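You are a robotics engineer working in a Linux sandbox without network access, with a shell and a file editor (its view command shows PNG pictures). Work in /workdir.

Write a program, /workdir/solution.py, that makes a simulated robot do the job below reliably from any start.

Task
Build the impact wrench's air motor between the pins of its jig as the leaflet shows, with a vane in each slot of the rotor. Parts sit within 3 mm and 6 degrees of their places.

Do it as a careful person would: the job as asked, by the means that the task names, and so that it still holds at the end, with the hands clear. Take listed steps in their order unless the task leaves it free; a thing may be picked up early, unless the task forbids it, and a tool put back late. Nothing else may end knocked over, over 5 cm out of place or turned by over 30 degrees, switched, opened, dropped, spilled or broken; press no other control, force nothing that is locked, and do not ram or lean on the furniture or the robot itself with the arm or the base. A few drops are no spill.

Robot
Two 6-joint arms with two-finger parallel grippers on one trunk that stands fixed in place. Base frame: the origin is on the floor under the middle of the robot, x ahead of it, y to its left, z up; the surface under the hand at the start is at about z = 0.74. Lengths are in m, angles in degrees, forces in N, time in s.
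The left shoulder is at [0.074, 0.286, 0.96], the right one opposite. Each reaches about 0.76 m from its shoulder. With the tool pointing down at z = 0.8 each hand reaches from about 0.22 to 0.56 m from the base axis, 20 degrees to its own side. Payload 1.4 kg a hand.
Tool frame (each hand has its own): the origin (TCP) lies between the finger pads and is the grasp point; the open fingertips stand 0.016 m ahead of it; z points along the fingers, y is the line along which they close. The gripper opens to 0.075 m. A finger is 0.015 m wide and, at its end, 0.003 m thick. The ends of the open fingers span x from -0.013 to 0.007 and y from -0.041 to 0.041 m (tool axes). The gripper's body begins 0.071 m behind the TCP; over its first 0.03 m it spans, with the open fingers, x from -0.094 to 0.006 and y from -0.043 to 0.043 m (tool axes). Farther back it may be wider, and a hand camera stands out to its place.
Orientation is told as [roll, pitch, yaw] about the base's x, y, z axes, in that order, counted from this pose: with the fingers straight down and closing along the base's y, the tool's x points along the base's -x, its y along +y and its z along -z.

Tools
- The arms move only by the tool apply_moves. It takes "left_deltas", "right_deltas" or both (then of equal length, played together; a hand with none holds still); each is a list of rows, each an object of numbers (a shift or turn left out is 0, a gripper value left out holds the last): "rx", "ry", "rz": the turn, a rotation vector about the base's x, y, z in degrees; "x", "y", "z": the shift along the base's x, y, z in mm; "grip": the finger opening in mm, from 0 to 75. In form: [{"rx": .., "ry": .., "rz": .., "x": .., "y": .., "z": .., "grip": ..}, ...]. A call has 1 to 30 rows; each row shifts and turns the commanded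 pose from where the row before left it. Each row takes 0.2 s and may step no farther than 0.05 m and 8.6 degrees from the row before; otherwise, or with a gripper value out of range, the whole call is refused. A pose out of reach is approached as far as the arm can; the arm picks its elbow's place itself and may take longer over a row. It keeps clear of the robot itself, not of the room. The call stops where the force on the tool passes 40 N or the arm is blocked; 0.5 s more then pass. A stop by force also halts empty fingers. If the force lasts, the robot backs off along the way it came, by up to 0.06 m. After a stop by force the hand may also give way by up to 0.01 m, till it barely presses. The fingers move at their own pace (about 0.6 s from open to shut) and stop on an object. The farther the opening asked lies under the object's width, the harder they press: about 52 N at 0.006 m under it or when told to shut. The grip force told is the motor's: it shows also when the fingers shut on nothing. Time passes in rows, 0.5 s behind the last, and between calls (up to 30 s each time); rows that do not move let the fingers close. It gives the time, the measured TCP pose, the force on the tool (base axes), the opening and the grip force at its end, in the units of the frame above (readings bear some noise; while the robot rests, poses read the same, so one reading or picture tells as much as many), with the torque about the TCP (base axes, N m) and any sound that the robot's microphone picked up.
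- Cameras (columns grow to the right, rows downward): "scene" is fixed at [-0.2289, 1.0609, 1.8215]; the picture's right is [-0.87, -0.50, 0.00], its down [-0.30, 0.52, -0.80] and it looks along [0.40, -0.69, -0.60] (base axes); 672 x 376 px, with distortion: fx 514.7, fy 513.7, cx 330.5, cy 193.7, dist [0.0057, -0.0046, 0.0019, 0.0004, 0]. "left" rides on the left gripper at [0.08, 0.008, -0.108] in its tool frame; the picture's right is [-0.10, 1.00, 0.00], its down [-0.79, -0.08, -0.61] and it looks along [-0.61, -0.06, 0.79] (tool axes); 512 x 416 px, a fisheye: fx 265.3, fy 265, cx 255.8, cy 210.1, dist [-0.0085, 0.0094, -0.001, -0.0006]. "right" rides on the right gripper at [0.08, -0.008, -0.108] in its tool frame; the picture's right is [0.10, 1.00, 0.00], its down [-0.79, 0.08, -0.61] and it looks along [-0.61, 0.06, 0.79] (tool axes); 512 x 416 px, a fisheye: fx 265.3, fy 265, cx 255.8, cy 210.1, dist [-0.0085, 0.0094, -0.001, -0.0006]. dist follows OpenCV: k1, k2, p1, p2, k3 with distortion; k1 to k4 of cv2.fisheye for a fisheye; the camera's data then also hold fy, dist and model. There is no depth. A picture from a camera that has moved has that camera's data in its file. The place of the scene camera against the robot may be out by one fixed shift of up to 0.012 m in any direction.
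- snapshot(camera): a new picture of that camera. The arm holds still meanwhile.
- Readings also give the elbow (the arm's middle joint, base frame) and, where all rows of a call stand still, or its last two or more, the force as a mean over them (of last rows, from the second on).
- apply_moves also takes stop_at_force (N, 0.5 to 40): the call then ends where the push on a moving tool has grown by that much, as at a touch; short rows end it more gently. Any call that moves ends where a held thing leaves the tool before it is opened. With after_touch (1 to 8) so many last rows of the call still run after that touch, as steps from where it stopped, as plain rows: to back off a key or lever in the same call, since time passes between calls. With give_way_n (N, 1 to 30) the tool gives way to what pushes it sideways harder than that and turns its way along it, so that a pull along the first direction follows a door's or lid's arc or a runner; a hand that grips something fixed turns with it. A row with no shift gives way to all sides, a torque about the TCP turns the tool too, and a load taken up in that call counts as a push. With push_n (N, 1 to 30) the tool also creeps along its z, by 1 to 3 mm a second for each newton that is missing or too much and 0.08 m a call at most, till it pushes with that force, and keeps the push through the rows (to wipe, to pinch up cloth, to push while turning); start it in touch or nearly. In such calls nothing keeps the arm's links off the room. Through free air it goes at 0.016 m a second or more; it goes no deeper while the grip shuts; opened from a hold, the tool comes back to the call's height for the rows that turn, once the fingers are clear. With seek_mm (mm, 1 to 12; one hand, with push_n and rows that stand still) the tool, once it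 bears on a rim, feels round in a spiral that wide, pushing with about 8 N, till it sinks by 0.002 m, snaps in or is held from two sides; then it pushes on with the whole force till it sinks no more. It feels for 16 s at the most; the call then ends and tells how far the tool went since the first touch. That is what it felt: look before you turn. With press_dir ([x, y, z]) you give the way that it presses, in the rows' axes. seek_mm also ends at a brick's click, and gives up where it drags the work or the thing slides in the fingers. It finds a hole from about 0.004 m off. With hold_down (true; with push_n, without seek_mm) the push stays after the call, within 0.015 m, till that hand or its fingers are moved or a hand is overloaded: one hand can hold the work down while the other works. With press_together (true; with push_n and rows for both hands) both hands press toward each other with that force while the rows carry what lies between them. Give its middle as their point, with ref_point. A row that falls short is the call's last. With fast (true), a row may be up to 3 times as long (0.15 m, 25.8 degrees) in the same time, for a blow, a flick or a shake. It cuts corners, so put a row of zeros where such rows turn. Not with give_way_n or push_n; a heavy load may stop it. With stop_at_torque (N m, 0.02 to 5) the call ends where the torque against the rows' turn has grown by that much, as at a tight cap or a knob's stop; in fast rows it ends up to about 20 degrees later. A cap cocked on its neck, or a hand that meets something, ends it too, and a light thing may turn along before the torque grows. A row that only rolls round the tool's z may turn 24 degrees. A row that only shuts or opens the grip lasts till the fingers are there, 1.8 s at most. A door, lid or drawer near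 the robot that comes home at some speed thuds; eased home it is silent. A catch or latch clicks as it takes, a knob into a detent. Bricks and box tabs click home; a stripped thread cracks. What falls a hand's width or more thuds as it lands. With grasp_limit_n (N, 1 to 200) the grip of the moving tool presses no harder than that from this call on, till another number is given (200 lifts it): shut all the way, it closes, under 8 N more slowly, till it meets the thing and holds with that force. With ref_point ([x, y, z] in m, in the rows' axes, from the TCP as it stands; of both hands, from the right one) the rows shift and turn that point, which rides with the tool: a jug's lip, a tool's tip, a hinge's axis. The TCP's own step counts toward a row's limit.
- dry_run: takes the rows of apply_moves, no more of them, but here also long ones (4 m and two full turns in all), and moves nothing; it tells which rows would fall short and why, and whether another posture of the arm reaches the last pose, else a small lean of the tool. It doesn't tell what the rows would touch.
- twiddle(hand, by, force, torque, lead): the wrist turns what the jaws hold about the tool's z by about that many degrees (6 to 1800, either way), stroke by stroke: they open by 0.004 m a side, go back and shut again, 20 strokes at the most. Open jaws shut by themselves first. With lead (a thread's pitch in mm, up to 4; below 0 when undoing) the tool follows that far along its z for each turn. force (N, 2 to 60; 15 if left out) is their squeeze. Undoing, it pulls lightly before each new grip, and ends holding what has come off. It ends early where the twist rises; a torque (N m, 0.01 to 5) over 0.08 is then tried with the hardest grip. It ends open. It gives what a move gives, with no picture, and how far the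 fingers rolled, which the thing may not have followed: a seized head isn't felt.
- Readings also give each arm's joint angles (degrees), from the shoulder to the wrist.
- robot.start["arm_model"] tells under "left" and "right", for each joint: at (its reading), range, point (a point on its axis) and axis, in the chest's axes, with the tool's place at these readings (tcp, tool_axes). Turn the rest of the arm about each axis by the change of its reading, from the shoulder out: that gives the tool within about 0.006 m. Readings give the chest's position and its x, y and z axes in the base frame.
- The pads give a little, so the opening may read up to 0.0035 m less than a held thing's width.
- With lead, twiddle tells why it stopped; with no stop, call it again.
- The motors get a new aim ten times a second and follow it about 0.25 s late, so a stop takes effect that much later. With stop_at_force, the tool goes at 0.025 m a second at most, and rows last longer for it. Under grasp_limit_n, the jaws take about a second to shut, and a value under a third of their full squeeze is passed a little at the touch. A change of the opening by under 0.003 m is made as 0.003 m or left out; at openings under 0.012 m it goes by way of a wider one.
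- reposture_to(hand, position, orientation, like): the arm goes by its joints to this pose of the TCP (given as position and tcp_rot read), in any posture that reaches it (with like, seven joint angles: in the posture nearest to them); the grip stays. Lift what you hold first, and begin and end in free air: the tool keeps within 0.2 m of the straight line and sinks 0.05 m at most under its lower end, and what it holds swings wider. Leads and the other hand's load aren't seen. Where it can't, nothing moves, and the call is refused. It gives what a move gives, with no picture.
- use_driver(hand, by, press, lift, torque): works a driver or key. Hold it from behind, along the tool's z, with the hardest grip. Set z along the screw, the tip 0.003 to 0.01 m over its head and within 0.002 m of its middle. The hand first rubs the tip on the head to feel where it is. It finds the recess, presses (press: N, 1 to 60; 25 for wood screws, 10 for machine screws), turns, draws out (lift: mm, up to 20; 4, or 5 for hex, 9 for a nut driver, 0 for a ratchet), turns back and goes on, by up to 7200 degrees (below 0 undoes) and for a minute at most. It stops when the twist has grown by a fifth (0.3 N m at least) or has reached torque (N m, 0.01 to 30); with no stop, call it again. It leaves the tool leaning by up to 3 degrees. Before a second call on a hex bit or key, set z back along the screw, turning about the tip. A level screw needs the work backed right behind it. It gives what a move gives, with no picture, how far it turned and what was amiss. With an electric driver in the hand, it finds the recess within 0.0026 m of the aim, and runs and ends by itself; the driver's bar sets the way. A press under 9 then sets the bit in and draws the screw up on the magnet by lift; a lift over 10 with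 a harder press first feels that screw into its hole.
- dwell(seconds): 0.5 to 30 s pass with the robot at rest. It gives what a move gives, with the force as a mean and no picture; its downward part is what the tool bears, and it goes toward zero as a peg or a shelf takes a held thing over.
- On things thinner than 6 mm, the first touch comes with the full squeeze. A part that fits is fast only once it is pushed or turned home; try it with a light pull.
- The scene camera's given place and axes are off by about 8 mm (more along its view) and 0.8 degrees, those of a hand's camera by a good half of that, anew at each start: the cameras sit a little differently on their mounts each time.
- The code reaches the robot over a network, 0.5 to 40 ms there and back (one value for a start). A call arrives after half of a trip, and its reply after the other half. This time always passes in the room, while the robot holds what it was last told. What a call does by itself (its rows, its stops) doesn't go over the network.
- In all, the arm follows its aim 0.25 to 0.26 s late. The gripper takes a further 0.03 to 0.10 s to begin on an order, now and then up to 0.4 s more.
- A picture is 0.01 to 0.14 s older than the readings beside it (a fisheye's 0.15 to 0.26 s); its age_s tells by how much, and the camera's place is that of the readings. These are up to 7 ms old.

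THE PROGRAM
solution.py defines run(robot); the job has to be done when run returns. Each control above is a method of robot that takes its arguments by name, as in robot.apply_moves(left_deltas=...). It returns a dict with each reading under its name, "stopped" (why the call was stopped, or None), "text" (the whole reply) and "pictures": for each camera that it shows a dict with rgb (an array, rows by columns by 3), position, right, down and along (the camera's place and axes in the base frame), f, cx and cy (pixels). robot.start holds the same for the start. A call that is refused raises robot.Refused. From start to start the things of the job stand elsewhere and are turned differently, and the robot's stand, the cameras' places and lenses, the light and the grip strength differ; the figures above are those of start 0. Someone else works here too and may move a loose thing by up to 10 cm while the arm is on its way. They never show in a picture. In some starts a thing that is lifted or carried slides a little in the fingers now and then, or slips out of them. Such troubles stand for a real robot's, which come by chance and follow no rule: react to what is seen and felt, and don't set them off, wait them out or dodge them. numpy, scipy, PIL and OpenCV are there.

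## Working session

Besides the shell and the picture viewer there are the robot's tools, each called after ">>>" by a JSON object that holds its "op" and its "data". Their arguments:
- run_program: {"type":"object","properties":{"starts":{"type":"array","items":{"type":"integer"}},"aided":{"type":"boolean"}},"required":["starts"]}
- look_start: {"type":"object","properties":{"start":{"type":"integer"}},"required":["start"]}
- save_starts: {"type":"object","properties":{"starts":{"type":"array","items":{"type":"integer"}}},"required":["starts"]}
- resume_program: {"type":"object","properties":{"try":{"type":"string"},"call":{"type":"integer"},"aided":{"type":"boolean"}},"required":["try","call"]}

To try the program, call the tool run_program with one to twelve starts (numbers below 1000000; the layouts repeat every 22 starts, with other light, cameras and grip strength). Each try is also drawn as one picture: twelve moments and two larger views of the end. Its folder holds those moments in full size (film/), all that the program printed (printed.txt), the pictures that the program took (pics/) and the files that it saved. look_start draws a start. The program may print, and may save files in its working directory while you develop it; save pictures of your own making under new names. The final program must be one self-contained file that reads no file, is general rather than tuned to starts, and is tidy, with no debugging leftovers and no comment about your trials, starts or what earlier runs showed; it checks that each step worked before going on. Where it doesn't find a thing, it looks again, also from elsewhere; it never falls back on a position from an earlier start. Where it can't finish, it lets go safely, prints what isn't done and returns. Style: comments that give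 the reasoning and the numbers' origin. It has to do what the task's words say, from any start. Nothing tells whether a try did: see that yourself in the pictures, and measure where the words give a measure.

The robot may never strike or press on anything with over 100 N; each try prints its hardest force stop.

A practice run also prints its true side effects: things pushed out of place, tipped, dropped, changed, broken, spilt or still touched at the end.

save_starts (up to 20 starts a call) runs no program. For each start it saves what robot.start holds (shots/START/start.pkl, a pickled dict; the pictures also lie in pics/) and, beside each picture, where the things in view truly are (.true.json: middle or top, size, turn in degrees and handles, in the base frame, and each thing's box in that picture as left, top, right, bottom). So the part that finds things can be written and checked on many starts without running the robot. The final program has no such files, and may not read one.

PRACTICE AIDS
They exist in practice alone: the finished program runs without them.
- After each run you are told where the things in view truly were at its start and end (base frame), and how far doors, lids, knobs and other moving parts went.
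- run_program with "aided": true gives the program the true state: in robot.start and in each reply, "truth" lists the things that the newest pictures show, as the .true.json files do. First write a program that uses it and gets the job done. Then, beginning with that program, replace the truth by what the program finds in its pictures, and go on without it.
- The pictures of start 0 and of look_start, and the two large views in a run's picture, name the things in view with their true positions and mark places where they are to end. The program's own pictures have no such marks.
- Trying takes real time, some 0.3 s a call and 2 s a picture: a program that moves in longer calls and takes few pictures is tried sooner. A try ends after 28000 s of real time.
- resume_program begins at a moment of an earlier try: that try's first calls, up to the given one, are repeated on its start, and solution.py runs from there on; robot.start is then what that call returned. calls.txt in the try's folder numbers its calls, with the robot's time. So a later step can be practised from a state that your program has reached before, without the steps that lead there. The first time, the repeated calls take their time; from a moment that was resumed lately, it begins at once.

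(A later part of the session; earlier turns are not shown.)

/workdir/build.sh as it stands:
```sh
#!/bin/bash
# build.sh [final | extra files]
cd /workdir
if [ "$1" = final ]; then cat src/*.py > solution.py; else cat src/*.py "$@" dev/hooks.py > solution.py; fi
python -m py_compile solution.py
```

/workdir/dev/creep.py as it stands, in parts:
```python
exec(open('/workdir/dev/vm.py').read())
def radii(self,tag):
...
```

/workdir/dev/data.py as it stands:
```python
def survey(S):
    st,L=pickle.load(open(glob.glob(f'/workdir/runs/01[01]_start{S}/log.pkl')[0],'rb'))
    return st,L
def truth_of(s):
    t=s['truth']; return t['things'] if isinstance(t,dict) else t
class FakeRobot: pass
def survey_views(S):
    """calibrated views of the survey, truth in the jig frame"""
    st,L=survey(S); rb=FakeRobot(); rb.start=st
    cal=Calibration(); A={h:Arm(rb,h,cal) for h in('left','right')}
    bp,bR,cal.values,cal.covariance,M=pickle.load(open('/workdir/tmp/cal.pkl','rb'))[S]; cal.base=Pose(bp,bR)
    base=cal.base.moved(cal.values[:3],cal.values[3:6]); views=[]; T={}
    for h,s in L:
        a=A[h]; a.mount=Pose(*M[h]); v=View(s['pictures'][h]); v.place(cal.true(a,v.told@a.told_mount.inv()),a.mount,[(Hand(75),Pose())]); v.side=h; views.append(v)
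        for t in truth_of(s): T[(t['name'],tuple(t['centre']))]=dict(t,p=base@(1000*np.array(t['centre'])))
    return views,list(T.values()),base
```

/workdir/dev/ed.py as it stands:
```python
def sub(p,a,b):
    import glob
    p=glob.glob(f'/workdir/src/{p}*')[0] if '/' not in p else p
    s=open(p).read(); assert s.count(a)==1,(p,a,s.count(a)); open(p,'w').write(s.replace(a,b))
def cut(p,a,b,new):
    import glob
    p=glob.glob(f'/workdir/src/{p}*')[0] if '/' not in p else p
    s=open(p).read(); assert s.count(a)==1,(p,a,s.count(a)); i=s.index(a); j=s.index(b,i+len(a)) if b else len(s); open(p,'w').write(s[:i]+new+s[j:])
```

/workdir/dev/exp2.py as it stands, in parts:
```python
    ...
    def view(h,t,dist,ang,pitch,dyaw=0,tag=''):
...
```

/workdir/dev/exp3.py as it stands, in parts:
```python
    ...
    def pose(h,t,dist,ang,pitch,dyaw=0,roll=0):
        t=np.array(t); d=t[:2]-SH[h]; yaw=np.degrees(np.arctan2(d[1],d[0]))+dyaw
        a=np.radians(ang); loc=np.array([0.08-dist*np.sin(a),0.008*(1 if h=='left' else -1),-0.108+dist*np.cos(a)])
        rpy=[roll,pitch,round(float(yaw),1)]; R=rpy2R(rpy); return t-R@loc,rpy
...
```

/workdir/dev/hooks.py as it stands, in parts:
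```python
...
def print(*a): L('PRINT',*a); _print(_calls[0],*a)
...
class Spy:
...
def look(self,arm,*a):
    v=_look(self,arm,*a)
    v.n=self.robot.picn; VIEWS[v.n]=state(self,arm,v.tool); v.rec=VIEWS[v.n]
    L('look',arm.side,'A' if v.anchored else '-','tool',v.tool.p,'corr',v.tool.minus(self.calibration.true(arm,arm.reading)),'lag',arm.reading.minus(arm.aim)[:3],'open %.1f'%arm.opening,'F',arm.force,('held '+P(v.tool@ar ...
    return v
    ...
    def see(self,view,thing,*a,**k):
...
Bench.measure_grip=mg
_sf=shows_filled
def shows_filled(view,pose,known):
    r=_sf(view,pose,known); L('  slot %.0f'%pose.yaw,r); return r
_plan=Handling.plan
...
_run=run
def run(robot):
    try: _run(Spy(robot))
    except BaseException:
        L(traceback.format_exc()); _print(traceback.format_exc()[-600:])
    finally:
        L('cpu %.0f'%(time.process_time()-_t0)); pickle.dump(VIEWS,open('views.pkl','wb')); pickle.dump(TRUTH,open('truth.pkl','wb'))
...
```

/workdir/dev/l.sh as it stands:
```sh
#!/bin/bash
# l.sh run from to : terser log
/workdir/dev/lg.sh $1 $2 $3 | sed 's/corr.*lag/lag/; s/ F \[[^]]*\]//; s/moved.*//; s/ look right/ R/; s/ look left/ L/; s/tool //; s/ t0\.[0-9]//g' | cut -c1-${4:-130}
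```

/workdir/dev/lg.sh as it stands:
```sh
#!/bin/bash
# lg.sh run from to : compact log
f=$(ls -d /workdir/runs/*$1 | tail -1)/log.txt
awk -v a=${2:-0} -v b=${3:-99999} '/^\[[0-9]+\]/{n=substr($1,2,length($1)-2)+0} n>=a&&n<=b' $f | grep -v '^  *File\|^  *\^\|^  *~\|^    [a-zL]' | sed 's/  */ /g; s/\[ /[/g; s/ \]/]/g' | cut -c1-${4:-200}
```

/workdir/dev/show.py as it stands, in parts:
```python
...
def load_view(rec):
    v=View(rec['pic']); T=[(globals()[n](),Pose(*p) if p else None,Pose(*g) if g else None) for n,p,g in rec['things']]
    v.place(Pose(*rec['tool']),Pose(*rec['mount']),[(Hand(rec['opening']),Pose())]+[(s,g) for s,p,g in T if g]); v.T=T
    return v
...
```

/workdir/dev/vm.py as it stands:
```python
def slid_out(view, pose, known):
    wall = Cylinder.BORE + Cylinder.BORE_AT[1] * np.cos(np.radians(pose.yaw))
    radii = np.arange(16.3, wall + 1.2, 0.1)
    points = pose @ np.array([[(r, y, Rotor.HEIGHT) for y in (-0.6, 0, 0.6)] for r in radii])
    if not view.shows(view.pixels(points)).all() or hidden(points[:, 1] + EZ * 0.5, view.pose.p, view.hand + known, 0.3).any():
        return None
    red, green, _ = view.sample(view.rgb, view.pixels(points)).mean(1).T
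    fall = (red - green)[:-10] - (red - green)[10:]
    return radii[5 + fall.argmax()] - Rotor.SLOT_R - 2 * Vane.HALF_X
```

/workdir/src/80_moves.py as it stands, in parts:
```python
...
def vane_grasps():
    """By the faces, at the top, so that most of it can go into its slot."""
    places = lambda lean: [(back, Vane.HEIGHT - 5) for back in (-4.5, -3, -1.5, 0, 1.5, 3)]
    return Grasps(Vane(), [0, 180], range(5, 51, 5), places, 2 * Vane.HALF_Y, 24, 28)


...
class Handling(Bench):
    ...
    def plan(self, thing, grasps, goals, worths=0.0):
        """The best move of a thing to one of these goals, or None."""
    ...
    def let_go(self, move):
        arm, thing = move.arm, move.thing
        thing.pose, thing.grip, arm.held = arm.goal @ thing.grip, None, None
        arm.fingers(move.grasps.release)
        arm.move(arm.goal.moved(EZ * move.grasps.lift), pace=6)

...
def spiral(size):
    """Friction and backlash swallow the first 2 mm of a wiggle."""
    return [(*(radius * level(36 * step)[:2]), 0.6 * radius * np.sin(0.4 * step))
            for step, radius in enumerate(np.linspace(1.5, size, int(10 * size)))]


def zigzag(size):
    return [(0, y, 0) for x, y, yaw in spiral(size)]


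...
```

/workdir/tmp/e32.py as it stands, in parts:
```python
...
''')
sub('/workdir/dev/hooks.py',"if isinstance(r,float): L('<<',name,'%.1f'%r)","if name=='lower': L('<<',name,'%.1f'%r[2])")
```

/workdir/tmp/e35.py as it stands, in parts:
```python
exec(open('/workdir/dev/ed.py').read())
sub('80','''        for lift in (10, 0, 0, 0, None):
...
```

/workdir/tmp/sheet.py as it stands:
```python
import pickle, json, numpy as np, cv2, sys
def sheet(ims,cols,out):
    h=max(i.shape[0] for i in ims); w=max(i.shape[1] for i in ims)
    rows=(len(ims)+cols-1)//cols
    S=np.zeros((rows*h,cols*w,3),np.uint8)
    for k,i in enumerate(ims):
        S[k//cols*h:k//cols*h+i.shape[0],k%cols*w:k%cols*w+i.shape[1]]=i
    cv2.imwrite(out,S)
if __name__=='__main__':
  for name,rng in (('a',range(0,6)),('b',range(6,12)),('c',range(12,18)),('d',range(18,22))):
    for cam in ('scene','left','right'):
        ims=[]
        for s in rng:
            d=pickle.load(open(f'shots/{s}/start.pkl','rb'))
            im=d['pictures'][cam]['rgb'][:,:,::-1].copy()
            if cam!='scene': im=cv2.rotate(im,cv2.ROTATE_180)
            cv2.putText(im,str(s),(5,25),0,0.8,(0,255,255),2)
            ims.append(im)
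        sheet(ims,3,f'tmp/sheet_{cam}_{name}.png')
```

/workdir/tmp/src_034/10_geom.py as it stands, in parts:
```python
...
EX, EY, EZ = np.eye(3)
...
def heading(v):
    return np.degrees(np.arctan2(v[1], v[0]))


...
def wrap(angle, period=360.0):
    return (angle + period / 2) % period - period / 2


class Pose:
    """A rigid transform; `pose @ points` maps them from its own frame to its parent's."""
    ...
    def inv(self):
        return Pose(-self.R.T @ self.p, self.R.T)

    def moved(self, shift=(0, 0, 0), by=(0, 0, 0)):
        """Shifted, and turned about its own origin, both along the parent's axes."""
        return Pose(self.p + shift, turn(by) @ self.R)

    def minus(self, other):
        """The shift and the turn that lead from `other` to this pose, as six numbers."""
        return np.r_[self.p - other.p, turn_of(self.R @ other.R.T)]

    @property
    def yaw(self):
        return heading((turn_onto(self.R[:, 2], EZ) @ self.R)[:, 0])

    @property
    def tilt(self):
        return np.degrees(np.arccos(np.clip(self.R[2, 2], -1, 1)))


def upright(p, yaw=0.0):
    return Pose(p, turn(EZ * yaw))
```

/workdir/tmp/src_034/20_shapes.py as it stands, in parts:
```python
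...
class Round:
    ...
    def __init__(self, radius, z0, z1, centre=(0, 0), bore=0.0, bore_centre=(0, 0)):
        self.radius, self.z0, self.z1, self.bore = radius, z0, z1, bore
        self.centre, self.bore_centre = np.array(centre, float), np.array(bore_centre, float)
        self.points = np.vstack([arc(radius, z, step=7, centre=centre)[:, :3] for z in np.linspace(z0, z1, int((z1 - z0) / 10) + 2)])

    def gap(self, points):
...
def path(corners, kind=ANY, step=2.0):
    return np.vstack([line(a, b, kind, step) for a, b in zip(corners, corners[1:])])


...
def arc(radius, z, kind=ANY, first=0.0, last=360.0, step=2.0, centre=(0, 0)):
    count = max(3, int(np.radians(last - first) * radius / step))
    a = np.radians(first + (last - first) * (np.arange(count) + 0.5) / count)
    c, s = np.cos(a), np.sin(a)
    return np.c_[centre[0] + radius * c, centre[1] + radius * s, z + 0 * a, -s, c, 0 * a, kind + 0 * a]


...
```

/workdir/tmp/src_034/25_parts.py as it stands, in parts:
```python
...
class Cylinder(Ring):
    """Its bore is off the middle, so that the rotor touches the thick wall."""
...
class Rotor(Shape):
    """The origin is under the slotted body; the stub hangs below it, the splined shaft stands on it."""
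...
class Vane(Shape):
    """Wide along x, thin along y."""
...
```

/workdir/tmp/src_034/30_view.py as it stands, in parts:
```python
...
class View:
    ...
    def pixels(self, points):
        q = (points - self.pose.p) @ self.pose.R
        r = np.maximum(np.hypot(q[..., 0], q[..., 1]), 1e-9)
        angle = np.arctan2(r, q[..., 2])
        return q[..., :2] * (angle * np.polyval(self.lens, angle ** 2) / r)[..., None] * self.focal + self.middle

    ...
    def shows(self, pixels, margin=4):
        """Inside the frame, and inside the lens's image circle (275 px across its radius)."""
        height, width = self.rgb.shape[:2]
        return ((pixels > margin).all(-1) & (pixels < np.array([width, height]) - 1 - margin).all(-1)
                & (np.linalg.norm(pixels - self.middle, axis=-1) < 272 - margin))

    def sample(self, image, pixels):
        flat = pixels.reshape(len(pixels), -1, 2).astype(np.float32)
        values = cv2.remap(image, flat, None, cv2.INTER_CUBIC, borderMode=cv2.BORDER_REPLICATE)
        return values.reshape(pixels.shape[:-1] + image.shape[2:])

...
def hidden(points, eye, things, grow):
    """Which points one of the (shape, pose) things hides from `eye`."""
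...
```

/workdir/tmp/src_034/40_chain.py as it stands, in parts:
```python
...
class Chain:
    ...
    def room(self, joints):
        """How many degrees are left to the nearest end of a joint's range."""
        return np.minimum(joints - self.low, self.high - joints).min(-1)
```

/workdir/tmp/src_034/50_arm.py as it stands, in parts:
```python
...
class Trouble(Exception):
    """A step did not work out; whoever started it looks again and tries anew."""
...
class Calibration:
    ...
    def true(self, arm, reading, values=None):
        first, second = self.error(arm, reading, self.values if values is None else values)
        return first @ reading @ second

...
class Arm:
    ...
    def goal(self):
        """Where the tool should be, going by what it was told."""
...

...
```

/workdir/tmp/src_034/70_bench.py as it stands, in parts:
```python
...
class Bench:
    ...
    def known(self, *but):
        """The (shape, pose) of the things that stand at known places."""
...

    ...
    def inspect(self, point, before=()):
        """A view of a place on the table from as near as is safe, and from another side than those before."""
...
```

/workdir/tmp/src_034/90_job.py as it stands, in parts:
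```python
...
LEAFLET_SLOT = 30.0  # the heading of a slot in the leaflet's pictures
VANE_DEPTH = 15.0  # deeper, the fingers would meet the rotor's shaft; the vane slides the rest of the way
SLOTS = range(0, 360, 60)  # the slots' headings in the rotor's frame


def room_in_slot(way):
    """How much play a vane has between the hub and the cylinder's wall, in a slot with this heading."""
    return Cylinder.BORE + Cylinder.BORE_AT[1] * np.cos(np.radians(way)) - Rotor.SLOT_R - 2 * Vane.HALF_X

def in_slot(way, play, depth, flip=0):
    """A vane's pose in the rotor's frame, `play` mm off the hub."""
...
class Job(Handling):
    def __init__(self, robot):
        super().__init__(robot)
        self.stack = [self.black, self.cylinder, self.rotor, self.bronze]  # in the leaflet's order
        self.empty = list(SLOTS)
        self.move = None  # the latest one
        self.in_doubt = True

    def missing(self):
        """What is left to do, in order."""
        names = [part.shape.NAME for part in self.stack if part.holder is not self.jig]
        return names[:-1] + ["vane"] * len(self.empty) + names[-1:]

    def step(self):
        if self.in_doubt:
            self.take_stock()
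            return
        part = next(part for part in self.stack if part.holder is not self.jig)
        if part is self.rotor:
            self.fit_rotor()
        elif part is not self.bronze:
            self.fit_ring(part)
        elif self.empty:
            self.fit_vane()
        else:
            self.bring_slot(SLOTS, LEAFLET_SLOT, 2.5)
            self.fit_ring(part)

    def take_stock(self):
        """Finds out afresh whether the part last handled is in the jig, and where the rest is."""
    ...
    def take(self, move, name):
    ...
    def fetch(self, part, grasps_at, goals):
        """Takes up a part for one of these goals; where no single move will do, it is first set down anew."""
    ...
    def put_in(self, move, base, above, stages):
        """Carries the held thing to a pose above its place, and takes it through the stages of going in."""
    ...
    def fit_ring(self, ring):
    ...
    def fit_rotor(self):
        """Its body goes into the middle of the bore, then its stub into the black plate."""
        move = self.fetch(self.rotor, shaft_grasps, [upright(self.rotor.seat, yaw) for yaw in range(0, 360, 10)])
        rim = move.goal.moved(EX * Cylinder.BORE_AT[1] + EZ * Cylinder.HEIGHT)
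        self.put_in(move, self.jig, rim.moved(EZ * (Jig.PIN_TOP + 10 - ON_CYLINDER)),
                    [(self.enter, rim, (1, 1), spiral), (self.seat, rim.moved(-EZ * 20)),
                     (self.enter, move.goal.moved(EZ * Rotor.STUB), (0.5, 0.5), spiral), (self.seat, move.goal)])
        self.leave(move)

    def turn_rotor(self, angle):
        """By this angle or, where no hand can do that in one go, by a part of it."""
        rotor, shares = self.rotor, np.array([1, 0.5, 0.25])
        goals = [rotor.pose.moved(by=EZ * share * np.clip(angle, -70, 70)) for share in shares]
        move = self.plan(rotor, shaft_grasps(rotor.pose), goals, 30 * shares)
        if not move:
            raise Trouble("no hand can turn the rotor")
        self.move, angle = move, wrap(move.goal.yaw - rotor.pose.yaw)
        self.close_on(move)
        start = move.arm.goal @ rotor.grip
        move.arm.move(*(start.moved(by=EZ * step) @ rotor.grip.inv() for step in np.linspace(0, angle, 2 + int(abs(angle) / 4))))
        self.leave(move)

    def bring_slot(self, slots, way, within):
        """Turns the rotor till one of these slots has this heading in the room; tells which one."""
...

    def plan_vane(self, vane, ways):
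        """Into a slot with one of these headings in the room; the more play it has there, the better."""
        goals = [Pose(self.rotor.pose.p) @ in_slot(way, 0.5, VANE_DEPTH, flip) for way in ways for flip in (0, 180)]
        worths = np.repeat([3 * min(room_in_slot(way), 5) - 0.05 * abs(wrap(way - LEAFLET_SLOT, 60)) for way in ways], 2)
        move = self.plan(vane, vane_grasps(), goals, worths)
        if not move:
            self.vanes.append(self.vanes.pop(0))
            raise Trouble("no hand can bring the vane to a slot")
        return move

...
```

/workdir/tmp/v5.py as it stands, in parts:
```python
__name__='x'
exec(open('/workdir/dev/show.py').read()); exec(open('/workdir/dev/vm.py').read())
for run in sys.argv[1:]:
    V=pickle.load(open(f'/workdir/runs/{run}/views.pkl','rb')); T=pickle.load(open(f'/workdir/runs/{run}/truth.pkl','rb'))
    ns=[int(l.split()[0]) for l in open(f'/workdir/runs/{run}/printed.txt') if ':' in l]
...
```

>>> {"op": "resume_program", "data": {"try": "037_start273", "call": 519}}

```text
start 273: the program ran to its end; ended at 1656 s after 776 calls; force stops 0; side effects: none; picture: runs/040_start273/film.png
truly, at the start (base frame, m): black end plate middle [0.387, 0.239, 0.746], turned -80.0 degrees; motor cylinder middle [0.516, 0.159, 0.76], turned 85.0 degrees; slotted rotor middle [0.565, -0.124, 0.776], turned 24.0 degrees; bronze end plate middle [0.35, -0.019, 0.746], turned -115.0 degrees; fibre vane middle [0.363, -0.13, 0.764], turned -92.0 degrees; fibre vane middle [0.408, -0.131, 0.764], turned -92.0 degrees; fibre vane middle [0.362, -0.165, 0.764], turned -92.0 degrees; fibre vane middle [0.407, -0.166, 0.764], turned -92.0 degrees; fibre vane middle [0.361, -0.2, 0.764], turned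 -92.0 degrees; fibre vane middle [0.406, -0.201, 0.764], turned -92.0 degrees; vane rack middle [0.425, -0.167, 0.749], turned -92.0 degrees; chisel grease pot middle [0.346, -0.337, 0.76], turned -90.0 degrees; spare motor brush middle [0.421, -0.377, 0.754], turned -90.0 degrees; red pot lid middle [0.348, -0.428, 0.745], turned 90.0 degrees; spare motor brush middle [0.421, -0.437, 0.754], turned -90.0 degrees; care kit tray middle [0.181, -0.432, 0.752], turned -90.0 degrees
truly, at the end (base frame, m): black end plate middle [0.501, 0.005, 0.762], turned -90.0 degrees; motor cylinder middle [0.501, 0.005, 0.788], turned -90.0 degrees; slotted rotor middle [0.501, 0.005, 0.793], turned 29.0 degrees; bronze end plate middle [0.35, -0.019, 0.746], turned -115.0 degrees; fibre vane middle [0.489, -0.002, 0.788], turned -154.0 degrees; fibre vane middle [0.501, -0.009, 0.788], turned -94.0 degrees; fibre vane middle [0.49, 0.011, 0.788], turned -34.0 degrees; fibre vane middle [0.501, 0.02, 0.788], turned -95.0 degrees; care kit tray middle [0.181, -0.432, 0.752], turned -90.0 degrees; chisel grease pot middle [0.346, -0.337, 0.76], turned -90.0 degrees; small oil bottle middle [0.346, -0.507, 0.783], turned -90.0 degrees; red pot lid middle [0.348, -0.428, 0.745], turned 90.0 degrees; steel planet gear middle [0.366, 0.406, 0.746], turned -90.0 degrees; steel planet gear middle [0.366, 0.458, 0.746], turned -90.0 degrees; steel planet gear middle [0.366, 0.354, 0.746], turned -90.0 degrees; spare motor brush middle [0.421, -0.377, 0.754], turned -90.0 degrees
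545 +3>-3        -     -  13.0  12.8     -     - | [-0.8 -0.6] 0.2
567 +3>-3        -     -     -     -     -     - | [-0.8 -0.2] -0.2
592 +3>-3        -     -  12.8  12.9     -     - | [-0.7 -0.4] -1.4
614 +3>-3        -     -     -     -     -     - | [-0.7 -0.6] 0.3
636 +3>-3        -  14.2  13.1  13.1  13.8     - | [-0.7 -0.2] -0.1
655 -3>+3     13.4  14.1  13.2  12.7  13.9  14.4 | [-0.7 -0.4] -1.5
677 -3>+3     14.7  14.4  13.1  13.2  13.9  15.0 | [-0.8 -0.5] -0.4
702 -3>+3     15.4  15.4  13.3  13.2  13.8  14.1 | [-0.3 -0.4] -1.0
724 -3>+3     15.1  15.2  13.0  13.1  13.9  14.2 | [-0.7 -0.4] -0.7
746 -3>+3     14.3  15.5  13.0  13.1  13.5  14.4 | [-0.7 -0.5] -1.2
767 0>-3         -     -     -     -     -     - | [-0.8 -0.4] -0.6
788 0>-3         -  15.2  13.3  13.1  13.0     - | [-0.8 -0.4] -0.3
809 0>-3      13.4  15.0  12.6  13.0  13.5  13.6 | [-0.9 -0.2] 0.3
830 0>-3      13.0  14.5  13.2  13.3  13.5  13.7 | [-0.3 -0.2] -0.3
848 0>-3      13.7  14.4  12.9  12.9  13.9  13.7 | [-0.8 -0.2] -1.0
870 -3           -     -     -     -     -     - | [-0.8 -0.5] -1.2
898 -3        13.9  15.4  13.1  13.2  13.2  12.7 | [-0.6 -0.4] -0.1
920 -3           -  14.8  12.8  13.3  13.6     - | [-0.7 -0.3] 0.4
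945 -3           -  14.8  13.0  13.0  13.4     - | [-0.6 -0.3] -0.3
964 -3        14.4  14.8  12.8  13.2  14.1  13.9 | [-0.6 -0.1] -0.4
986 +3        13.7  14.5  13.0  13.3  14.5  14.1 | [-0.7 -0.4] -1.7
1008 +3        13.8  14.0  13.1  13.3  14.2  14.3 | [-0.7 -0.4] -0.5
1033 +3        15.0  14.0  13.5  13.2  14.3  15.0 | [-0.4 -0.3] -0.5
1055 +3        14.4  15.1  12.8  12.9  14.4  15.2 | [-0.5 -0.2] -1.2
1077 +3           -  15.4  13.2  13.0  14.4     - | [-0.7 -0.4] -1.3
1099 +5>-5        -  15.1  13.4  13.0  13.8  14.3 | [-0.5 -0.3] 0.4
1121 +5>-5        -     -  13.1  12.6     -     - | [-0.8 -0.4] -0.8
1140 +5>-5     14.7  15.1  13.1  12.9  14.0  14.6 | [-0.5 -0.2] -0.0
1162 +5>-5     14.5  15.4  13.2  13.0  13.2  13.9 | [-0.7 -0.4] -1.7
1184 +5>-5     14.5  15.2  13.0  13.1  13.4  14.2 | [-0.7 -0.4] 0.2
1205 0         13.8  15.5  13.3  13.0  13.3  14.0 | [-0.8 -0.6] 0.2
1229 0            -  15.2  12.9  13.1  14.2     - | [-0.8 -0.4] -0.5
1250 0            -  15.0  13.0  13.1  13.8     - | [-0.7 -0.4] -1.1
1274 0            -  15.0  13.0  13.1  14.4     - | [-0.7 -0.2] 0.1
1292 0         15.0  15.0  13.5  13.1  14.0  14.0 | [-0.5 -0.3] 0.0
1295 the air motor is built
```

```bash
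cd /workdir; ls start0/pics; ls shots | head -50 | tr '\n' ' '; python - <<'EOF'
import json,glob
f=sorted(glob.glob('/workdir/shots/0/pics/*scene*.true.json'))[0]
t=json.load(open(f)); print(type(t), t.keys() if isinstance(t,dict) else len(t))
th=t['things'] if isinstance(t,dict) else t
print(set(k for x in th for k in x)); print([x['name'] for x in th])
EOF
```

```text
000_left.json
000_left.png
000_right.json
000_right.png
000_scene.json
000_scene.png
0 1 10 11 12 13 14 15 16 17 18 19 2 20 21 22 23 24 25 26 27 28 29 3 30 31 32 33 34 35 36 37 38 39 4 5 6 7 8 9 <class 'dict'> dict_keys(['time_s', 'things'])
{'size', 'name', 'foot_top_z', 'yaw', 'centre', 'box', 'tilt'}
['black end plate', 'motor cylinder', 'slotted rotor', 'bronze end plate', 'fibre vane', 'fibre vane', 'fibre vane', 'fibre vane', 'fibre vane', 'fibre vane', 'chisel grease pot', 'spare motor brush', 'vane rack', 'red pot lid', 'spare motor brush', 'care kit tray']
```

View /workdir/start0/pics/000_scene.png

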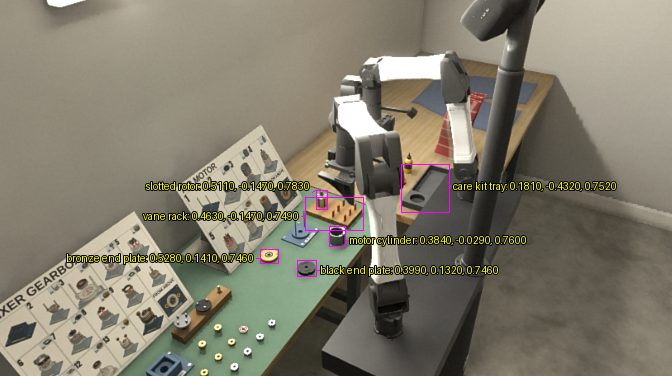

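```bash
cd /workdir && cat > dev/ck.py <<'EOF'
exec(open('/workdir/dev/common.py').read())
class _Un(pickle.Unpickler):
    def persistent_load(s,i): return None if i[0]=='@' else globals()[i]
def load_ck(run,what,nth=0):
    L=open(f'/workdir/runs/{run}/log.txt').read().split('\n'); n=int([l for l in L if "STEP ['"+what in l and 'doubt' not in l][nth].split(']')[0][1:])
    j=Job.__new__(Job); j.__dict__.update(_Un(open(f'/workdir/runs/{run}/ck{n}.pkl','rb')).load()); j.n=n; return j
RUNS={int(f.split('start')[1])%22:os.path.basename(f) for f in sorted(glob.glob('/workdir/runs/03[467]_start*'))}
EOF
cat > tmp/h1.py <<'EOF'
exec(open('/workdir/dev/ck.py').read())
for lay in sorted(RUNS):
    j=load_ck(RUNS[lay],'vane'); row=[]
    for way in (-150,-90,-30,30,90,150):
        ms=[]
        for vane in (j.vanes[0],j.vanes[-1]):
            goals=[Pose(j.rotor.pose.p)@in_slot(way,0.5,VANE_DEPTH,f) for f in (0,180)]
            m=j.plan(vane,vane_grasps(),goals); ms.append('%3.0f%s'%(m.merit,m.arm.side[0]) if m else '  - ')
        row.append(''.join(ms))
    print('L%-2d'%lay,RUNS[lay],' | '.join(row),'rack %.0f'%j.rack.pose.yaw,'base',j.calibration.base.p[:2].round(),'%.0f'%j.calibration.base.yaw)
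EOF
time python tmp/h1.py
```

```text
L0  034_start264  48r 48r |  49r 49r |  46l 50l |  53r 53r |  49r 49r |  48l 48l rack -91 base [-511.   -8.] -1
L1  036_start265  48r 48r |  44l 44l |  46l 50l |  45l 45l |  46l 46l |  48l 48l rack -80 base [-573.   -1.] -6
L2  036_start266  48l 48l |  49l 49l |  53l 56l |  53l 53l |  50l 51l |  48l 48l rack -91 base [-496.  -68.] 1
L3  036_start267  48r 48r |  49l 49l |  50l 53l |  53r 53r |  50l 50l |  48l 48l rack -101 base [-498.  -14.] 0
L4  036_start268  48r 48r |  48r 48r |  45r 45r |  53r 53r |  47r 47r |  47r 47r rack -104 base [-492.  -13.] 1
L5  036_start269  49l 49l |  51l 51l |  58l 58l |  58l 58l |  52r 52r |  49r 49r rack -105 base [-453.   24.] -4
L6  036_start270  47r 47r |  32l 31l |  46l 46l |  43l 43l |  36l 38l |  47l 48l rack -87 base [-542.  -34.] -1
L7  036_start271  48r 48r |  33r 33r |  42l 27l |  47r 47r |  33l 26l |  46l 42l rack -90 base [-549.   -7.] 0
L8  036_start272  48l 48l |  51l 51l |  56l 56l |  56l 56l |  50l 50l |  48l 48l rack -90 base [-516.  -18.] -4
L9  037_start273  48r 48r |  48r 48r |  46l 50l |  50r 50r |  48l 48l |  47l 48l rack -92 base [-499.  -33.] 3
L10 037_start274  48r 48r |  51r 51r |  55r 55r |  56r 56r |  50r 50r |  48r 48r rack -100 base [-524.    8.] 3
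L11 037_start275  48r 48r |  48r 48l |  47l 50l |  50r 50r |  48l 49l |  48l 48l rack -90 base [-514.   19.] -2
L12 037_start276  48r 48r |  49r 49r |  53l 53l |  53r 53r |  50l 50l |  48l 48l rack -95 base [-503.   14.] -2
L13 034_start299  47r 47r |   -   -  |   -   -  |  45r 44r |   -   -  |  27r 20r rack -83 base [-599.   42.] 1
L14 037_start278  48r 48r |  33l 31r |  45l 46l |  47r 47r |  42l 35l |  47l 47l rack -92 base [-540.   -2.] 0
L15 037_start279  48r 48r |  48r 48l |  46l 53l |  50r 50r |  48l 50l |  47l 48l rack -79 base [-502.   24.] -2
L16 037_start280  48l 48l |  49l 49l |  56l 56l |  54l 54l |  51l 51l |  48l 48l rack -95 base [-504.  -57.] 0
L17 037_start281  48l 48l |  49l 49l |  53l 53l |  53l 53l |  50l 50l |  48l 48l rack -94 base [-487.  -84.] 2
L18 034_start260  51r 51r |  48r 48r |  53l 53l |  54r 54r |  48l 48l |  48l 48l rack -110 base [-492.   12.] -3
L19 034_start261  48r 48r |  50r 50r |  45l 45r |  53r 53r |  48r 48r |  48r 48r rack -100 base [-518.   28.] -3
L20 034_start262  47r 47l |  43l 40l |  43l 44l |  44r 44r |  45l 44l |  47l 48l rack -81 base [-551.  -55.] 0
L21 034_start263  47l 47l |  42l 40l |  46l 47l |  45l 45l |  45l 44l |  47l 48l rack -88 base [-542.  -73.] 2
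real	1m13.938s
user	1m12.957s
sys	0m0.840s
```

```bash
cd /workdir && dev/l.sh 037_start274 455 505 190 | head -70
```

```text
[456] R A [-3.1 -1.6 89.8] lag [0. -0.8 0.4] open 34.1 
[456] see_seated rotor True 0.69/166 [-0.2 -0.2 28.] y-81.2 
[457] shut at 9.1
[458] >> let_go
[462] R A [-0.7 -3.3 117.2] lag [-1. -0.6 -1.2] open 19.0 
[462] see_seated rotor True 0.77/172 [0.3 -0.3 28.] y-30.8 
[462] plan vane right merit 71 pick yaw 80 lean 19 set yaw 29 lean 20 goal [11.2 5.7 53.] y-150.8 0.1s
[462] >> close_on
[466] R A [-38.3 -118.8 80.4] lag [0.3 -0.9 0.4] open 24.2 
[466] see rack True 0.79/128 [-26.3 -157.9 1.5] y-99.9 
[469] R A [-37.3 -118.7 61.3] lag [0.2 -0.4 0.4] open 24.2 
[469] see rack True 0.75/134 [-26.2 -158. 1.7] y-99.8 
[472] R A [-37.3 -119.2 51.5] lag [0.4 -0.5 1.1] open 24.2 
[472] see rack True 0.76/138 [-26.2 -158.1 2.2] y-99.9 t1.0 
[473] shut at 1.8
[477] grip 0.69/61 [-0.7 0. -1.9 -0.1 0. -0.]
[477] R A [13.5 6.8 138.9] lag [-0.5 -0.3 0.2] open 1.8 held [12.9 6.7 94.9] y-150.6
[477] >> enter [7.5 13.1 40.] y-120.0
[477] >> align [7.5 13.1 43.] y-120.0
[480] grip 0.66/36 [0. 0.3 0. 0. -0. -0.]
[480] R A [14.4 9.1 115.4] lag [-0.1 -0.4 0.2] open 1.8 held [13.3 8.2 71.5] y-150.5 t1.0
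[480] see_seated rotor True 0.81/157 [-0.1 -0.1 28.2] y-31.0 
[480] miss [-0.7 -0.7 0.2 0.6 -0.8 0.4]
[483] grip 0.71/36 [-0. 0. -0. -0.1 0. -0.]
[483] R A [14.3 6.4 115.8] lag [0.1 -1.1 0.6] open 1.8 held [13.7 6.4 71.8] y-151.0
[483] see_seated rotor True 0.81/156 [-0.2 -0.2 28.2] y-31.1 
[483] miss [-0.3 0.9 0.6 -0.2 0.3 0.1]
[486] grip 0.71/38 [-0. 0. -0. -0.1 0. -0.]
[486] R A [13.2 7.3 116.4] lag [-0.2 -0.2 1.3] open 1.8 held [12.8 7.5 72.5] y-150.8
[486] see_seated rotor True 0.77/173 [-0.5 -0.5 28.] y-30.9 
[486] miss [-0.4 -0.5 1.5 -0.2 0.8 0.1]
[489] grip 0.68/38 [-0. 0.1 -0. -0. 0. -0.]
[489] R A [13.8 7.9 115.3] lag [0.1 0.1 1.3] open 1.8 held [13. 7.7 71.3] y-151.0
[489] see_seated rotor True 0.82/154 [-0.4 -0.2 28.2] y-30.7 
[489] miss [-0.5 -0.3 0.1 -0.1 -0. -0.2]
[489] >> lower [7.5 13.1 33.] y-120.0
[492] R A [13.6 6.8 105.2] lag [0.6 -0.4 0.9] open 1.8 held [12.8 6.9 61.2] y-151.0
[492] see_seated rotor True 0.78/164 [-0.3 -0.4 28.] y-31.1 
[492] miss [0.1 -0.1 0.2 -0.3 0.2 0.1]
[492] << lower 0.2
[492] >> seat [6.2 10.7 25.] y-120.0
[492] >> lower [6.2 10.7 25.] y-120.0
[495] R A [10.8 5.3 94.6] lag [0.2 -0.2 -1.1] open 1.8 held [9.8 5.3 50.7] y-150.9
[495] see_seated rotor True 0.79/153 [-0.4 -0.6 28.] y-31.0 
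[495] miss [0.6 -0.2 -2.3 -0.5 -0. 0.]
[495] << lower -2.3
[495] >> let_go
[499] R A [11. 5.1 122.4] lag [0.3 0. -1.3] open 12.6 
[499] see_seated rotor True 0.84/154 [-0.4 -0.4 28.2] y-31.3 
[499] slot 29 None
[502] R A [-1.2 2.1 118.6] lag [0.4 -0.1 0.5] open 12.6 
[502] see_seated rotor True 0.77/149 [-0.5 1.1 28.] y-30.9 
[502] slot 29 True
[502] STEP ['bronze end plate'] 1 
[502] plan bronze end plate left merit 49 pick yaw -85 lean 25 set yaw -54 lean 25 goal [0. 0. 68.] y90.0 0.3s
[502] >> close_on
```

```bash
cd /workdir && cat > tmp/h2.py <<'EOF'
__name__='x'
exec(open('/workdir/dev/show.py').read()); exec(open('/workdir/dev/vm.py').read())
import re
runs=sys.argv[1:] or sorted(os.path.basename(f) for f in glob.glob('/workdir/runs/03[467]_start*'))
for run in runs:
    V=pickle.load(open(f'/workdir/runs/{run}/views.pkl','rb')); L=open(f'/workdir/runs/{run}/log.txt').read().split('\n'); ns=sorted(V); row=[]
    for i,l in enumerate(L):
        if '>> let_go' not in l: continue
        n=int(l[1:l.index(']')]); before=max(k for k in ns if k<=n); v=load_view(V[before])
        held=[(s,g) for s,p,g in v.T if g]
        if not held or not isinstance(held[0][0],Vane): continue
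        rotor=[p for s,p,g in v.T if isinstance(s,Rotor)][0]; vane=rotor.inv()@v.tool@held[0][1]
        way=round(heading(vane.p)/60)*60; sl=upright((0,0,0),way).inv()@vane; tilt=np.degrees(np.arcsin(sl.R[0,2])); r=None
        for k in [k for k in ns if k>n][:2]:
            w=load_view(V[k]); rp=[p for s,p,g in w.T if isinstance(s,Rotor)][0]; known=[(s,p) for s,p,g in w.T if p and not g]
            r=slid_out(w,rp@upright((0,0,0),way),known)
            if r is not None: break
        lows=0
        for m in L[i::-1]:
            if '>> enter' in m: break
            lows+='>> lower' in m
        row.append('%4.0f %4.1f %4.1f %d>%s'%(wrap(rotor.yaw+way),sl.p[0]-11.9,tilt,lows,'%4.1f'%r if r is not None else '   -'))
    print(run[-3:],'%2.0f'%np.degrees(np.arccos(-v.tool.R[2,2])) if 0 else '','|'.join(row))
EOF
python tmp/h2.py
```

```text
259    30  0.5 -0.3 2> 0.2|  38 -0.3  0.4 2>-0.3| -32  0.7  0.2 2> 0.1| -31  0.4 -0.1 2> 0.8| -30  0.7  0.3 2> 0.1| -30  1.8 -0.2 2> 1.2
260    26  1.3 -0.2 2>   -|  30 -0.2  0.1 2> 0.0| -30  0.4  0.1 2> 0.4|  31  0.4  0.2 2>   -|  29 -0.0  0.2 2> 0.6|  30  0.3  0.4 2>   -
261    31  1.3  0.1 2> 0.2|  28  0.3  0.5 2>-0.4|  27  1.4  0.0 2>-0.2|  29  0.5 -0.1 2> 1.3| -31  1.1  0.1 2> 0.4|  30 -0.1  0.3 2> 2.5
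262    29  0.4 -0.4 2>   -|  30  0.5  0.0 2>   -| -28  0.9 -0.1 2>   -|  18  1.5 -0.2 2> 1.2| -21  2.8 -0.9 2>   -|  18  2.7 -0.9 2> 0.5
263   -30  0.2 -0.3 2>   -|  28  0.6  0.1 2>   -| -28  0.9  0.1 2>   -|  22  0.4 -0.4 2>   -| -30  2.2 -0.5 2>   -| -31  0.4  0.2 2>   -
264    31  1.0  0.3 2>   -|  30 -0.3  0.3 2>   -|  29  1.0  0.2 2>   -|  29 -0.4  0.2 2>-0.1| -30  1.0 -0.3 2>   -|  29  0.8 -0.0 2> 5.1
277    32  1.3  0.0 2>   -|  29  0.3  0.0 2>   -|  28  1.3 -0.0 2>   -|  28  0.2 -0.2 2>   -|  29  1.7  0.1 2>   -|  29  1.1 -0.5 2>   -
299    30  0.7 -0.2 2> 0.1|  30  0.4  0.1 2> 2.3|  31  0.4  0.3 2> 2.8|  31  0.7  0.4 2> 3.8|  31  0.1  0.6 2> 1.0|  30  0.8  0.4 2>-0.4
265    21  1.1 -0.0 2> 3.9| -30  1.1 -0.1 2>-0.1| -31  1.1 -0.2 2> 0.6| -29  0.8 -0.2 2> 1.4| -30  1.8 -0.2 2> 0.1| -31  1.1  0.3 2> 1.1
266   -30 -0.1  0.0 2> 0.7|  28 -0.2 -0.4 2>-0.3| -31  0.3  0.4 2> 0.0| -30  0.9  0.0 2> 0.6| -30  0.9  0.4 2> 0.0|  30  2.1 -0.4 2> 0.4
267    28  0.8 -0.1 2> 0.2|  27  1.0  0.1 2> 0.7|  28  0.7 -0.1 2> 0.5|  27  0.2  0.5 2> 0.0|  28 -0.4  0.1 2> 0.3|  28 -0.3  0.0 2> 1.6
268    30  0.5 -0.2 2>-0.6|  28 -0.2  0.2 2> 0.0|  28  1.0 -0.2 2> 0.4|  29  1.2  0.2 2> 0.9|  30  0.4  0.1 2> 0.5|  29 -0.1 -0.0 2> 0.2
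269    31  1.1  0.2 2> 1.1|  28  0.7  0.4 2> 0.9| -30  0.5  0.4 2>-0.3| -30 -0.1  0.8 2> 0.8| -31  1.8 -0.1 2> 0.4|  30  1.0  0.2 2> 2.6
270   -33  0.2 -0.6 2> 0.0| -19  0.8 -0.6 2>   -| -31  0.7 -0.3 2> 0.3| -30  0.4 -0.3 2>   -| -31  2.9 -0.1 2>   -| -30  0.1 -0.2 2>   -
271    28  1.2  0.3 2> 0.1|  30  1.7  0.1 2> 2.1|  29  0.8  0.2 2>-0.4|  30  0.5 -0.6 2> 0.2|  32  0.6 -0.2 2> 0.1|  30 -0.0  0.4 2> 0.2
272   -29  0.8  0.1 2>-0.4| -28  1.4  0.0 2> 1.9|  31  1.7  0.2 2>   -|  29  1.6 -0.1 2>   -|  31  1.4 -0.1 2>   -| -30  0.1  0.0 2>-0.2
273    30  0.8  0.1 2> 0.1|  29  1.5  0.2 2> 1.6| -30  1.2 -0.3 2>   -|  29  0.5  0.5 2> 2.1| -30  0.8  0.4 2>   -| -30  1.8  0.1 2> 0.8
274    29  1.5  0.2 2>   -|  28  0.5  0.1 2>   -| -32  3.3  0.0 2>   -| -30  2.2  0.0 2>   -| -30  2.8  0.4 2>   -|  29 -0.1  0.0 2>   -
275    32  1.5 -0.0 2> 4.3|  28  0.6 -0.5 2>   -| -31  0.9 -0.2 2>   -|  27  1.4 -0.3 2>-0.2| -30  1.4 -0.0 2>   -| -30  0.6  0.3 2>   -
276   -28  0.7 -0.1 2> 0.7|  31  0.3  0.1 2> 0.2| -30  0.9 -0.3 2> 0.3|  31  0.9 -0.0 2> 1.6|  29 -0.5  0.1 2> 0.3|  31  0.1  0.3 2> 0.2
278    26  1.0  0.0 2> 4.4|  31  0.7  0.0 2> 2.4| -31  1.5 -0.3 2>   -|  31  0.2  0.2 2> 0.9| -30  1.0 -0.4 2>   -| -29 -0.0  0.2 2>   -
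279    27  2.3 -0.1 2> 4.4|  29  0.7 -0.1 2> 1.1| -30  1.3 -0.1 2> 0.1|  29 -0.6  0.1 2> 2.7| -30  2.0 -0.0 2> 4.6| -29  0.6  0.3 2> 2.3
280   -30  0.8  0.1 2> 0.2| -29  0.7  0.1 2>-0.3| -30  0.8  0.7 2> 1.0| -29 -0.2 -0.1 2> 0.1| -29  1.3  0.1 2> 0.3| -30  1.0  0.3 2> 0.3
281    26  0.9 -0.3 2> 0.6|  28  1.2  0.0 2> 0.5| -31  1.1 -0.2 2> 1.0|  28  0.3 -0.4 2> 0.4| -31  1.2  0.2 2> 5.6| -29  0.2 -0.1 2> 0.1
```

```bash
cd /workdir && cp -r src tmp/src_040 && cat dev/ed.py && cat > tmp/e36.py <<'EOF'
exec(open('/workdir/dev/ed.py').read())
sub('20','''        self.points = np.vstack([arc(radius, z, step=7, centre=centre)[:, :3] for z in np.linspace(z0, z1, int((z1 - z0) / 10) + 2)])
''','''        rims = [arc(radius, z, step=7, centre=centre) for z in np.linspace(z0, z1, int((z1 - z0) / 10) + 2)[:-1]]
        self.points = np.vstack(rims + [arc(radius, z1, step=min(7, radius / 2), centre=centre)])[:, :3]  # fingers pass closest to the top
''')
cut('60','def shows_filled','@@END@@','') if 0 else None
f=glob.glob('/workdir/src/60*')[0]; s=open(f).read(); s=s[:s.index('def shows_filled')]+'''def along_slot(pose):
    """Points on the rotor's top, three abreast and 0.1 mm apart, in the slot along its x: from where even
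    a vane that has slid right out lies, to just past the cylinder's wall."""
    wall = Cylinder.BORE + Cylinder.BORE_AT[1] * np.cos(np.radians(pose.yaw))
    radii = np.arange(13, wall + 1.2, 0.1)
    return radii, pose @ np.array([[(r, y, Rotor.HEIGHT) for y in (-0.6, 0, 0.6)] for r in radii])


def slot_shows(view, pose, known):
    points = along_slot(pose)[1][::5, 1]
    return view.shows(view.pixels(points)).all() and not hidden(points + EZ * 0.5, view.pose.p, view.hand + known, 0.4).any()


def vane_off_hub(view, pose):
    """How far the vane in that slot has slid out from the hub, going by where its red ends; None if the slot is empty.
    Deep shadow may be as red as a vane, so a fifth of the lightness is added: that gives under 0.12, or over 0.33."""
    radii, points = along_slot(pose)
    red, _, light = view.sample(view.colours, view.pixels(points[radii < 16.5].reshape(-1, 3))).T
    if np.percentile(red, 65) + 0.2 * np.median(light) < 0.22:
        return None
    redness = view.sample(view.rgb, view.pixels(points)).mean(1) @ [1, -1, 0]
    fall = (redness[:-10] - redness[10:]) * (radii[5:-5] > 16.8)
    return radii[5 + fall.argmax()] - Rotor.SLOT_R - 2 * Vane.HALF_X
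'''
open(f,'w').write(s)
sub('90','''VANE_DEPTH = 15.0  # deeper, the fingers would meet the rotor's shaft; the vane slides the rest of the way
SLOTS = range(0, 360, 60)  # the slots' headings in the rotor's frame
''','''SLOTS = range(0, 360, 60)  # the slots' headings in the rotor's frame
# A vane is let go at one of these depths, as the shaft and the pins allow; from the last, the fingertips are just over the rotor.
# It drops the rest of the way, and the farther that is, the more it may bounce outward.
VANE_DEPTHS = (15, 19, 23, 26)
''')
sub('90','''        self.empty = list(SLOTS)
''','''        self.off_hub = dict.fromkeys(SLOTS)  # how far each slot's vane lies out; None while it has none
        self.push_backs = 0
''')
sub('90','''    def missing(self):
''','''    @property
    def empty(self):
        return [slot for slot in SLOTS if self.off_hub[slot] is None]

    def missing(self):
''')
sub('90','''        else:
            self.bring_slot(SLOTS, LEAFLET_SLOT, 2.5)
            self.fit_ring(part)
''','''        elif self.settle_vanes():
            self.fit_ring(part)
''')
sub('90','''        move = self.fetch(self.rotor, shaft_grasps, [upright(self.rotor.seat, yaw) for yaw in range(0, 360, 10)])
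''','''        move = self.fetch(self.rotor, shaft_grasps, [upright(self.rotor.seat, yaw) for yaw in range(0, 360, 10)])
''')
sub('90','''        move.arm.move(*(start.moved(by=EZ * step) @ rotor.grip.inv() for step in np.linspace(0, angle, 2 + int(abs(angle) / 4))))
''','''        # The vanes trail askew in their slots; a little too far and back straightens them.
        steps = [*np.linspace(0, angle + 2.5 * np.sign(angle), 3 + int(abs(angle) / 4)), angle]
        move.arm.move(*(start.moved(by=EZ * step) @ rotor.grip.inv() for step in steps))
''')
cut('90','    def plan_vane','def run(robot)','''    def plan_vane(self, vane, ways, costs=0.0):
        """Into a slot with one of these headings in the room. Depth counts the more, the more room there is to bounce."""
        choices = [(way, cost, depth, flip) for way, cost in np.broadcast(ways, costs) for depth in VANE_DEPTHS for flip in (0, 180)]
        goals = [Pose(self.rotor.pose.p) @ in_slot(way, 0, depth, flip) for way, _, depth, flip in choices]
        move = self.plan(vane, vane_grasps(), goals, [0.25 * min(room_in_slot(way), 5) * (depth - 10) - cost for way, cost, depth, _ in choices])
        if not move:
            self.vanes.append(self.vanes.pop(0))
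            raise Trouble("no hand can bring the vane to a slot")
        return move

    def fit_vane(self):
        """Vanes creep outward as the rotor turns, so they go in where they are to end if a hand gets there."""
        if not self.vanes:
            raise Trouble("a vane is not to be found")
        rotor, vane, ways = self.rotor, self.vanes[0], LEAFLET_SLOT + np.array(SLOTS)
        turns = np.abs(wrap(ways[:, None] - rotor.pose.yaw - self.empty)).min(1)
        slot = self.bring_slot(self.empty, heading(self.plan_vane(vane, ways, 0.5 * turns).goal.p - rotor.pose.p), 3.5)
        way = rotor.pose.yaw + slot
        move = self.plan_vane(vane, [way])
        self.take(move, "vane")
        depth, flip = rotor.pose.p[2] + Rotor.HEIGHT - move.goal.p[2], 180 * round(wrap(move.goal.yaw - way) / 180)
        play = min(room_in_slot(way) / 2, 2.5)
        rim, patterns = in_slot(slot, play, 0, flip), (across, lengthwise) if play > 1 else (lengthwise, across)
        self.put_in(move, rotor, rim.moved(EZ * 25), [(self.enter, rim, (min(play, 1), 0.3), *patterns),
                                                     (self.seat, in_slot(slot, -0.5, depth, flip))])
        self.let_go(move)
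        self.vanes.remove(vane)
        self.check_slots([slot], [self.look(move.arm)])
        if slot in self.empty:
            raise Trouble("the vane is not to be seen in its slot")

    def settle_vanes(self):
        """Tells whether rotor and vanes lie as in the leaflet. If a vane is too far out, it is turned to the thick wall,
        which pushes it back; since the others creep meanwhile, the bound widens each time."""
        self.bring_slot(SLOTS, LEAFLET_SLOT, 1.8)
        self.check_slots(SLOTS, [])
        if self.empty:
            return False
        slot = max(SLOTS, key=self.off_hub.get)
        if self.off_hub[slot] < 2.7 + 0.2 * self.push_backs:
            return abs(wrap(self.rotor.pose.yaw - LEAFLET_SLOT, 60)) < 4
        self.push_backs += 1
        self.bring_slot([slot], np.copysign(150, wrap(self.rotor.pose.yaw + slot)), 1.8)
        return False

    def check_slots(self, slots, views):
        """Notes how the vanes lie in these slots. The shaft or a pin hides one of them from each side."""
        unseen, rotor = set(slots), self.rotor
        for k in range(9):
            if k in (5, 7):
                self.turn_rotor(25)
            if k == len(views):
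                views.append(self.inspect(rotor.seat, views[-2:]))
            if not self.see(views[k], rotor):
                continue
            for slot in sorted(unseen):
                pose = rotor.pose @ upright((0, 0, 0), slot)
                if slot_shows(views[k], pose, self.known()):
                    unseen.remove(slot)
                    self.off_hub[slot] = vane_off_hub(views[k], pose)
            if not unseen:
                return
        raise Trouble("the rotor's slots are not to be seen")


''')
sub('80','''def zigzag(size):
    return [(0, y, 0) for x, y, yaw in spiral(size)]
''','''def lengthwise(size):
    return [(x, 0, 0) for x, y, yaw in spiral(size)]


def across(size):
    return [(0, y, 0) for x, y, yaw in spiral(size)]
''')
s=open('/workdir/dev/hooks.py').read()
s=s.replace('''_sf=shows_filled
def shows_filled(view,pose,known):
    r=_sf(view,pose,known); L('  slot %.0f'%pose.yaw,r); return r''','''_sf=vane_off_hub
def vane_off_hub(view,pose):
    r=_sf(view,pose); L('  slot %.0f'%pose.yaw,r if r is None else '%.1f'%r); return r''')
open('/workdir/dev/hooks.py','w').write(s)
EOF
python tmp/e36.py; grep -n "def run(robot)" src/90*; grep -n "across" src/*.py | head -30; ./build.sh
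```

```text
def sub(p,a,b):
    import glob
    p=glob.glob(f'/workdir/src/{p}*')[0] if '/' not in p else p
    s=open(p).read(); assert s.count(a)==1,(p,a,s.count(a)); open(p,'w').write(s.replace(a,b))
def cut(p,a,b,new):
    import glob
    p=glob.glob(f'/workdir/src/{p}*')[0] if '/' not in p else p
    s=open(p).read(); assert s.count(a)==1,(p,a,s.count(a)); i=s.index(a); j=s.index(b,i+len(a)) if b else len(s); open(p,'w').write(s[:i]+new+s[j:])
217:def run(robot):
src/30_view.py:49:        """Inside the frame, and inside the lens's image circle (275 px across its radius)."""
src/30_view.py:70:    def find_edges(self, at, across, kinds, reach):
src/30_view.py:71:        """How far across (px) the nearest clear edge lies from each place, and its contrast."""
src/30_view.py:73:        grid = at[:, None] + offsets[None, :, None] * across[:, None]
src/30_view.py:74:        along = (across[:, ::-1] * [-1, 1])[:, None]
src/30_view.py:123:    at, across = view.trace(edges)
src/30_view.py:124:    offset, strength = view.find_edges(at, across, edges[:, 6], reach)
src/30_view.py:125:    slope = view.per_mm(edges[:, :3], across)
src/30_view.py:178:    at, across = view.trace(edges)
src/30_view.py:183:    nx, ny = (across[:, k, None, None, None].astype(np.float32) for k in (0, 1))
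src/40_chain.py:45:        across = np.cross(EZ, outward)
src/40_chain.py:46:        sideways = unit(np.cross(across, R[..., 2]))
src/40_chain.py:47:        down = np.cross(sideways, across)
src/40_chain.py:51:        shoulder = angle_about(across, EZ, span) - np.degrees(np.arctan2(fore * np.sin(bend), upper + fore * np.cos(bend)))
src/40_chain.py:52:        wrist = angle_about(across, -EZ, down) - shoulder - np.degrees(bend)
src/50_arm.py:168:        """Up, across over everything on the table, and down to a pose."""
src/50_arm.py:175:        across = []
src/50_arm.py:180:            across.append(self.within_reach(self.aim_for(high(self.calibration.true(self, aim))), 4, 48))
src/50_arm.py:181:        self.follow([first, *across, last, self.aim_for(pose)], pace=30, turning=8)Traceback (most recent call last):
  File "/workdir/tmp/e36.py", line 7, in <module>
    f=glob.glob('/workdir/src/60*')[0]; s=open(f).read(); s=s[:s.index('def shows_filled')]+'''def along_slot(pose):
      ^^^^
NameError: name 'glob' is not defined. Did you forget to import 'glob'?
```

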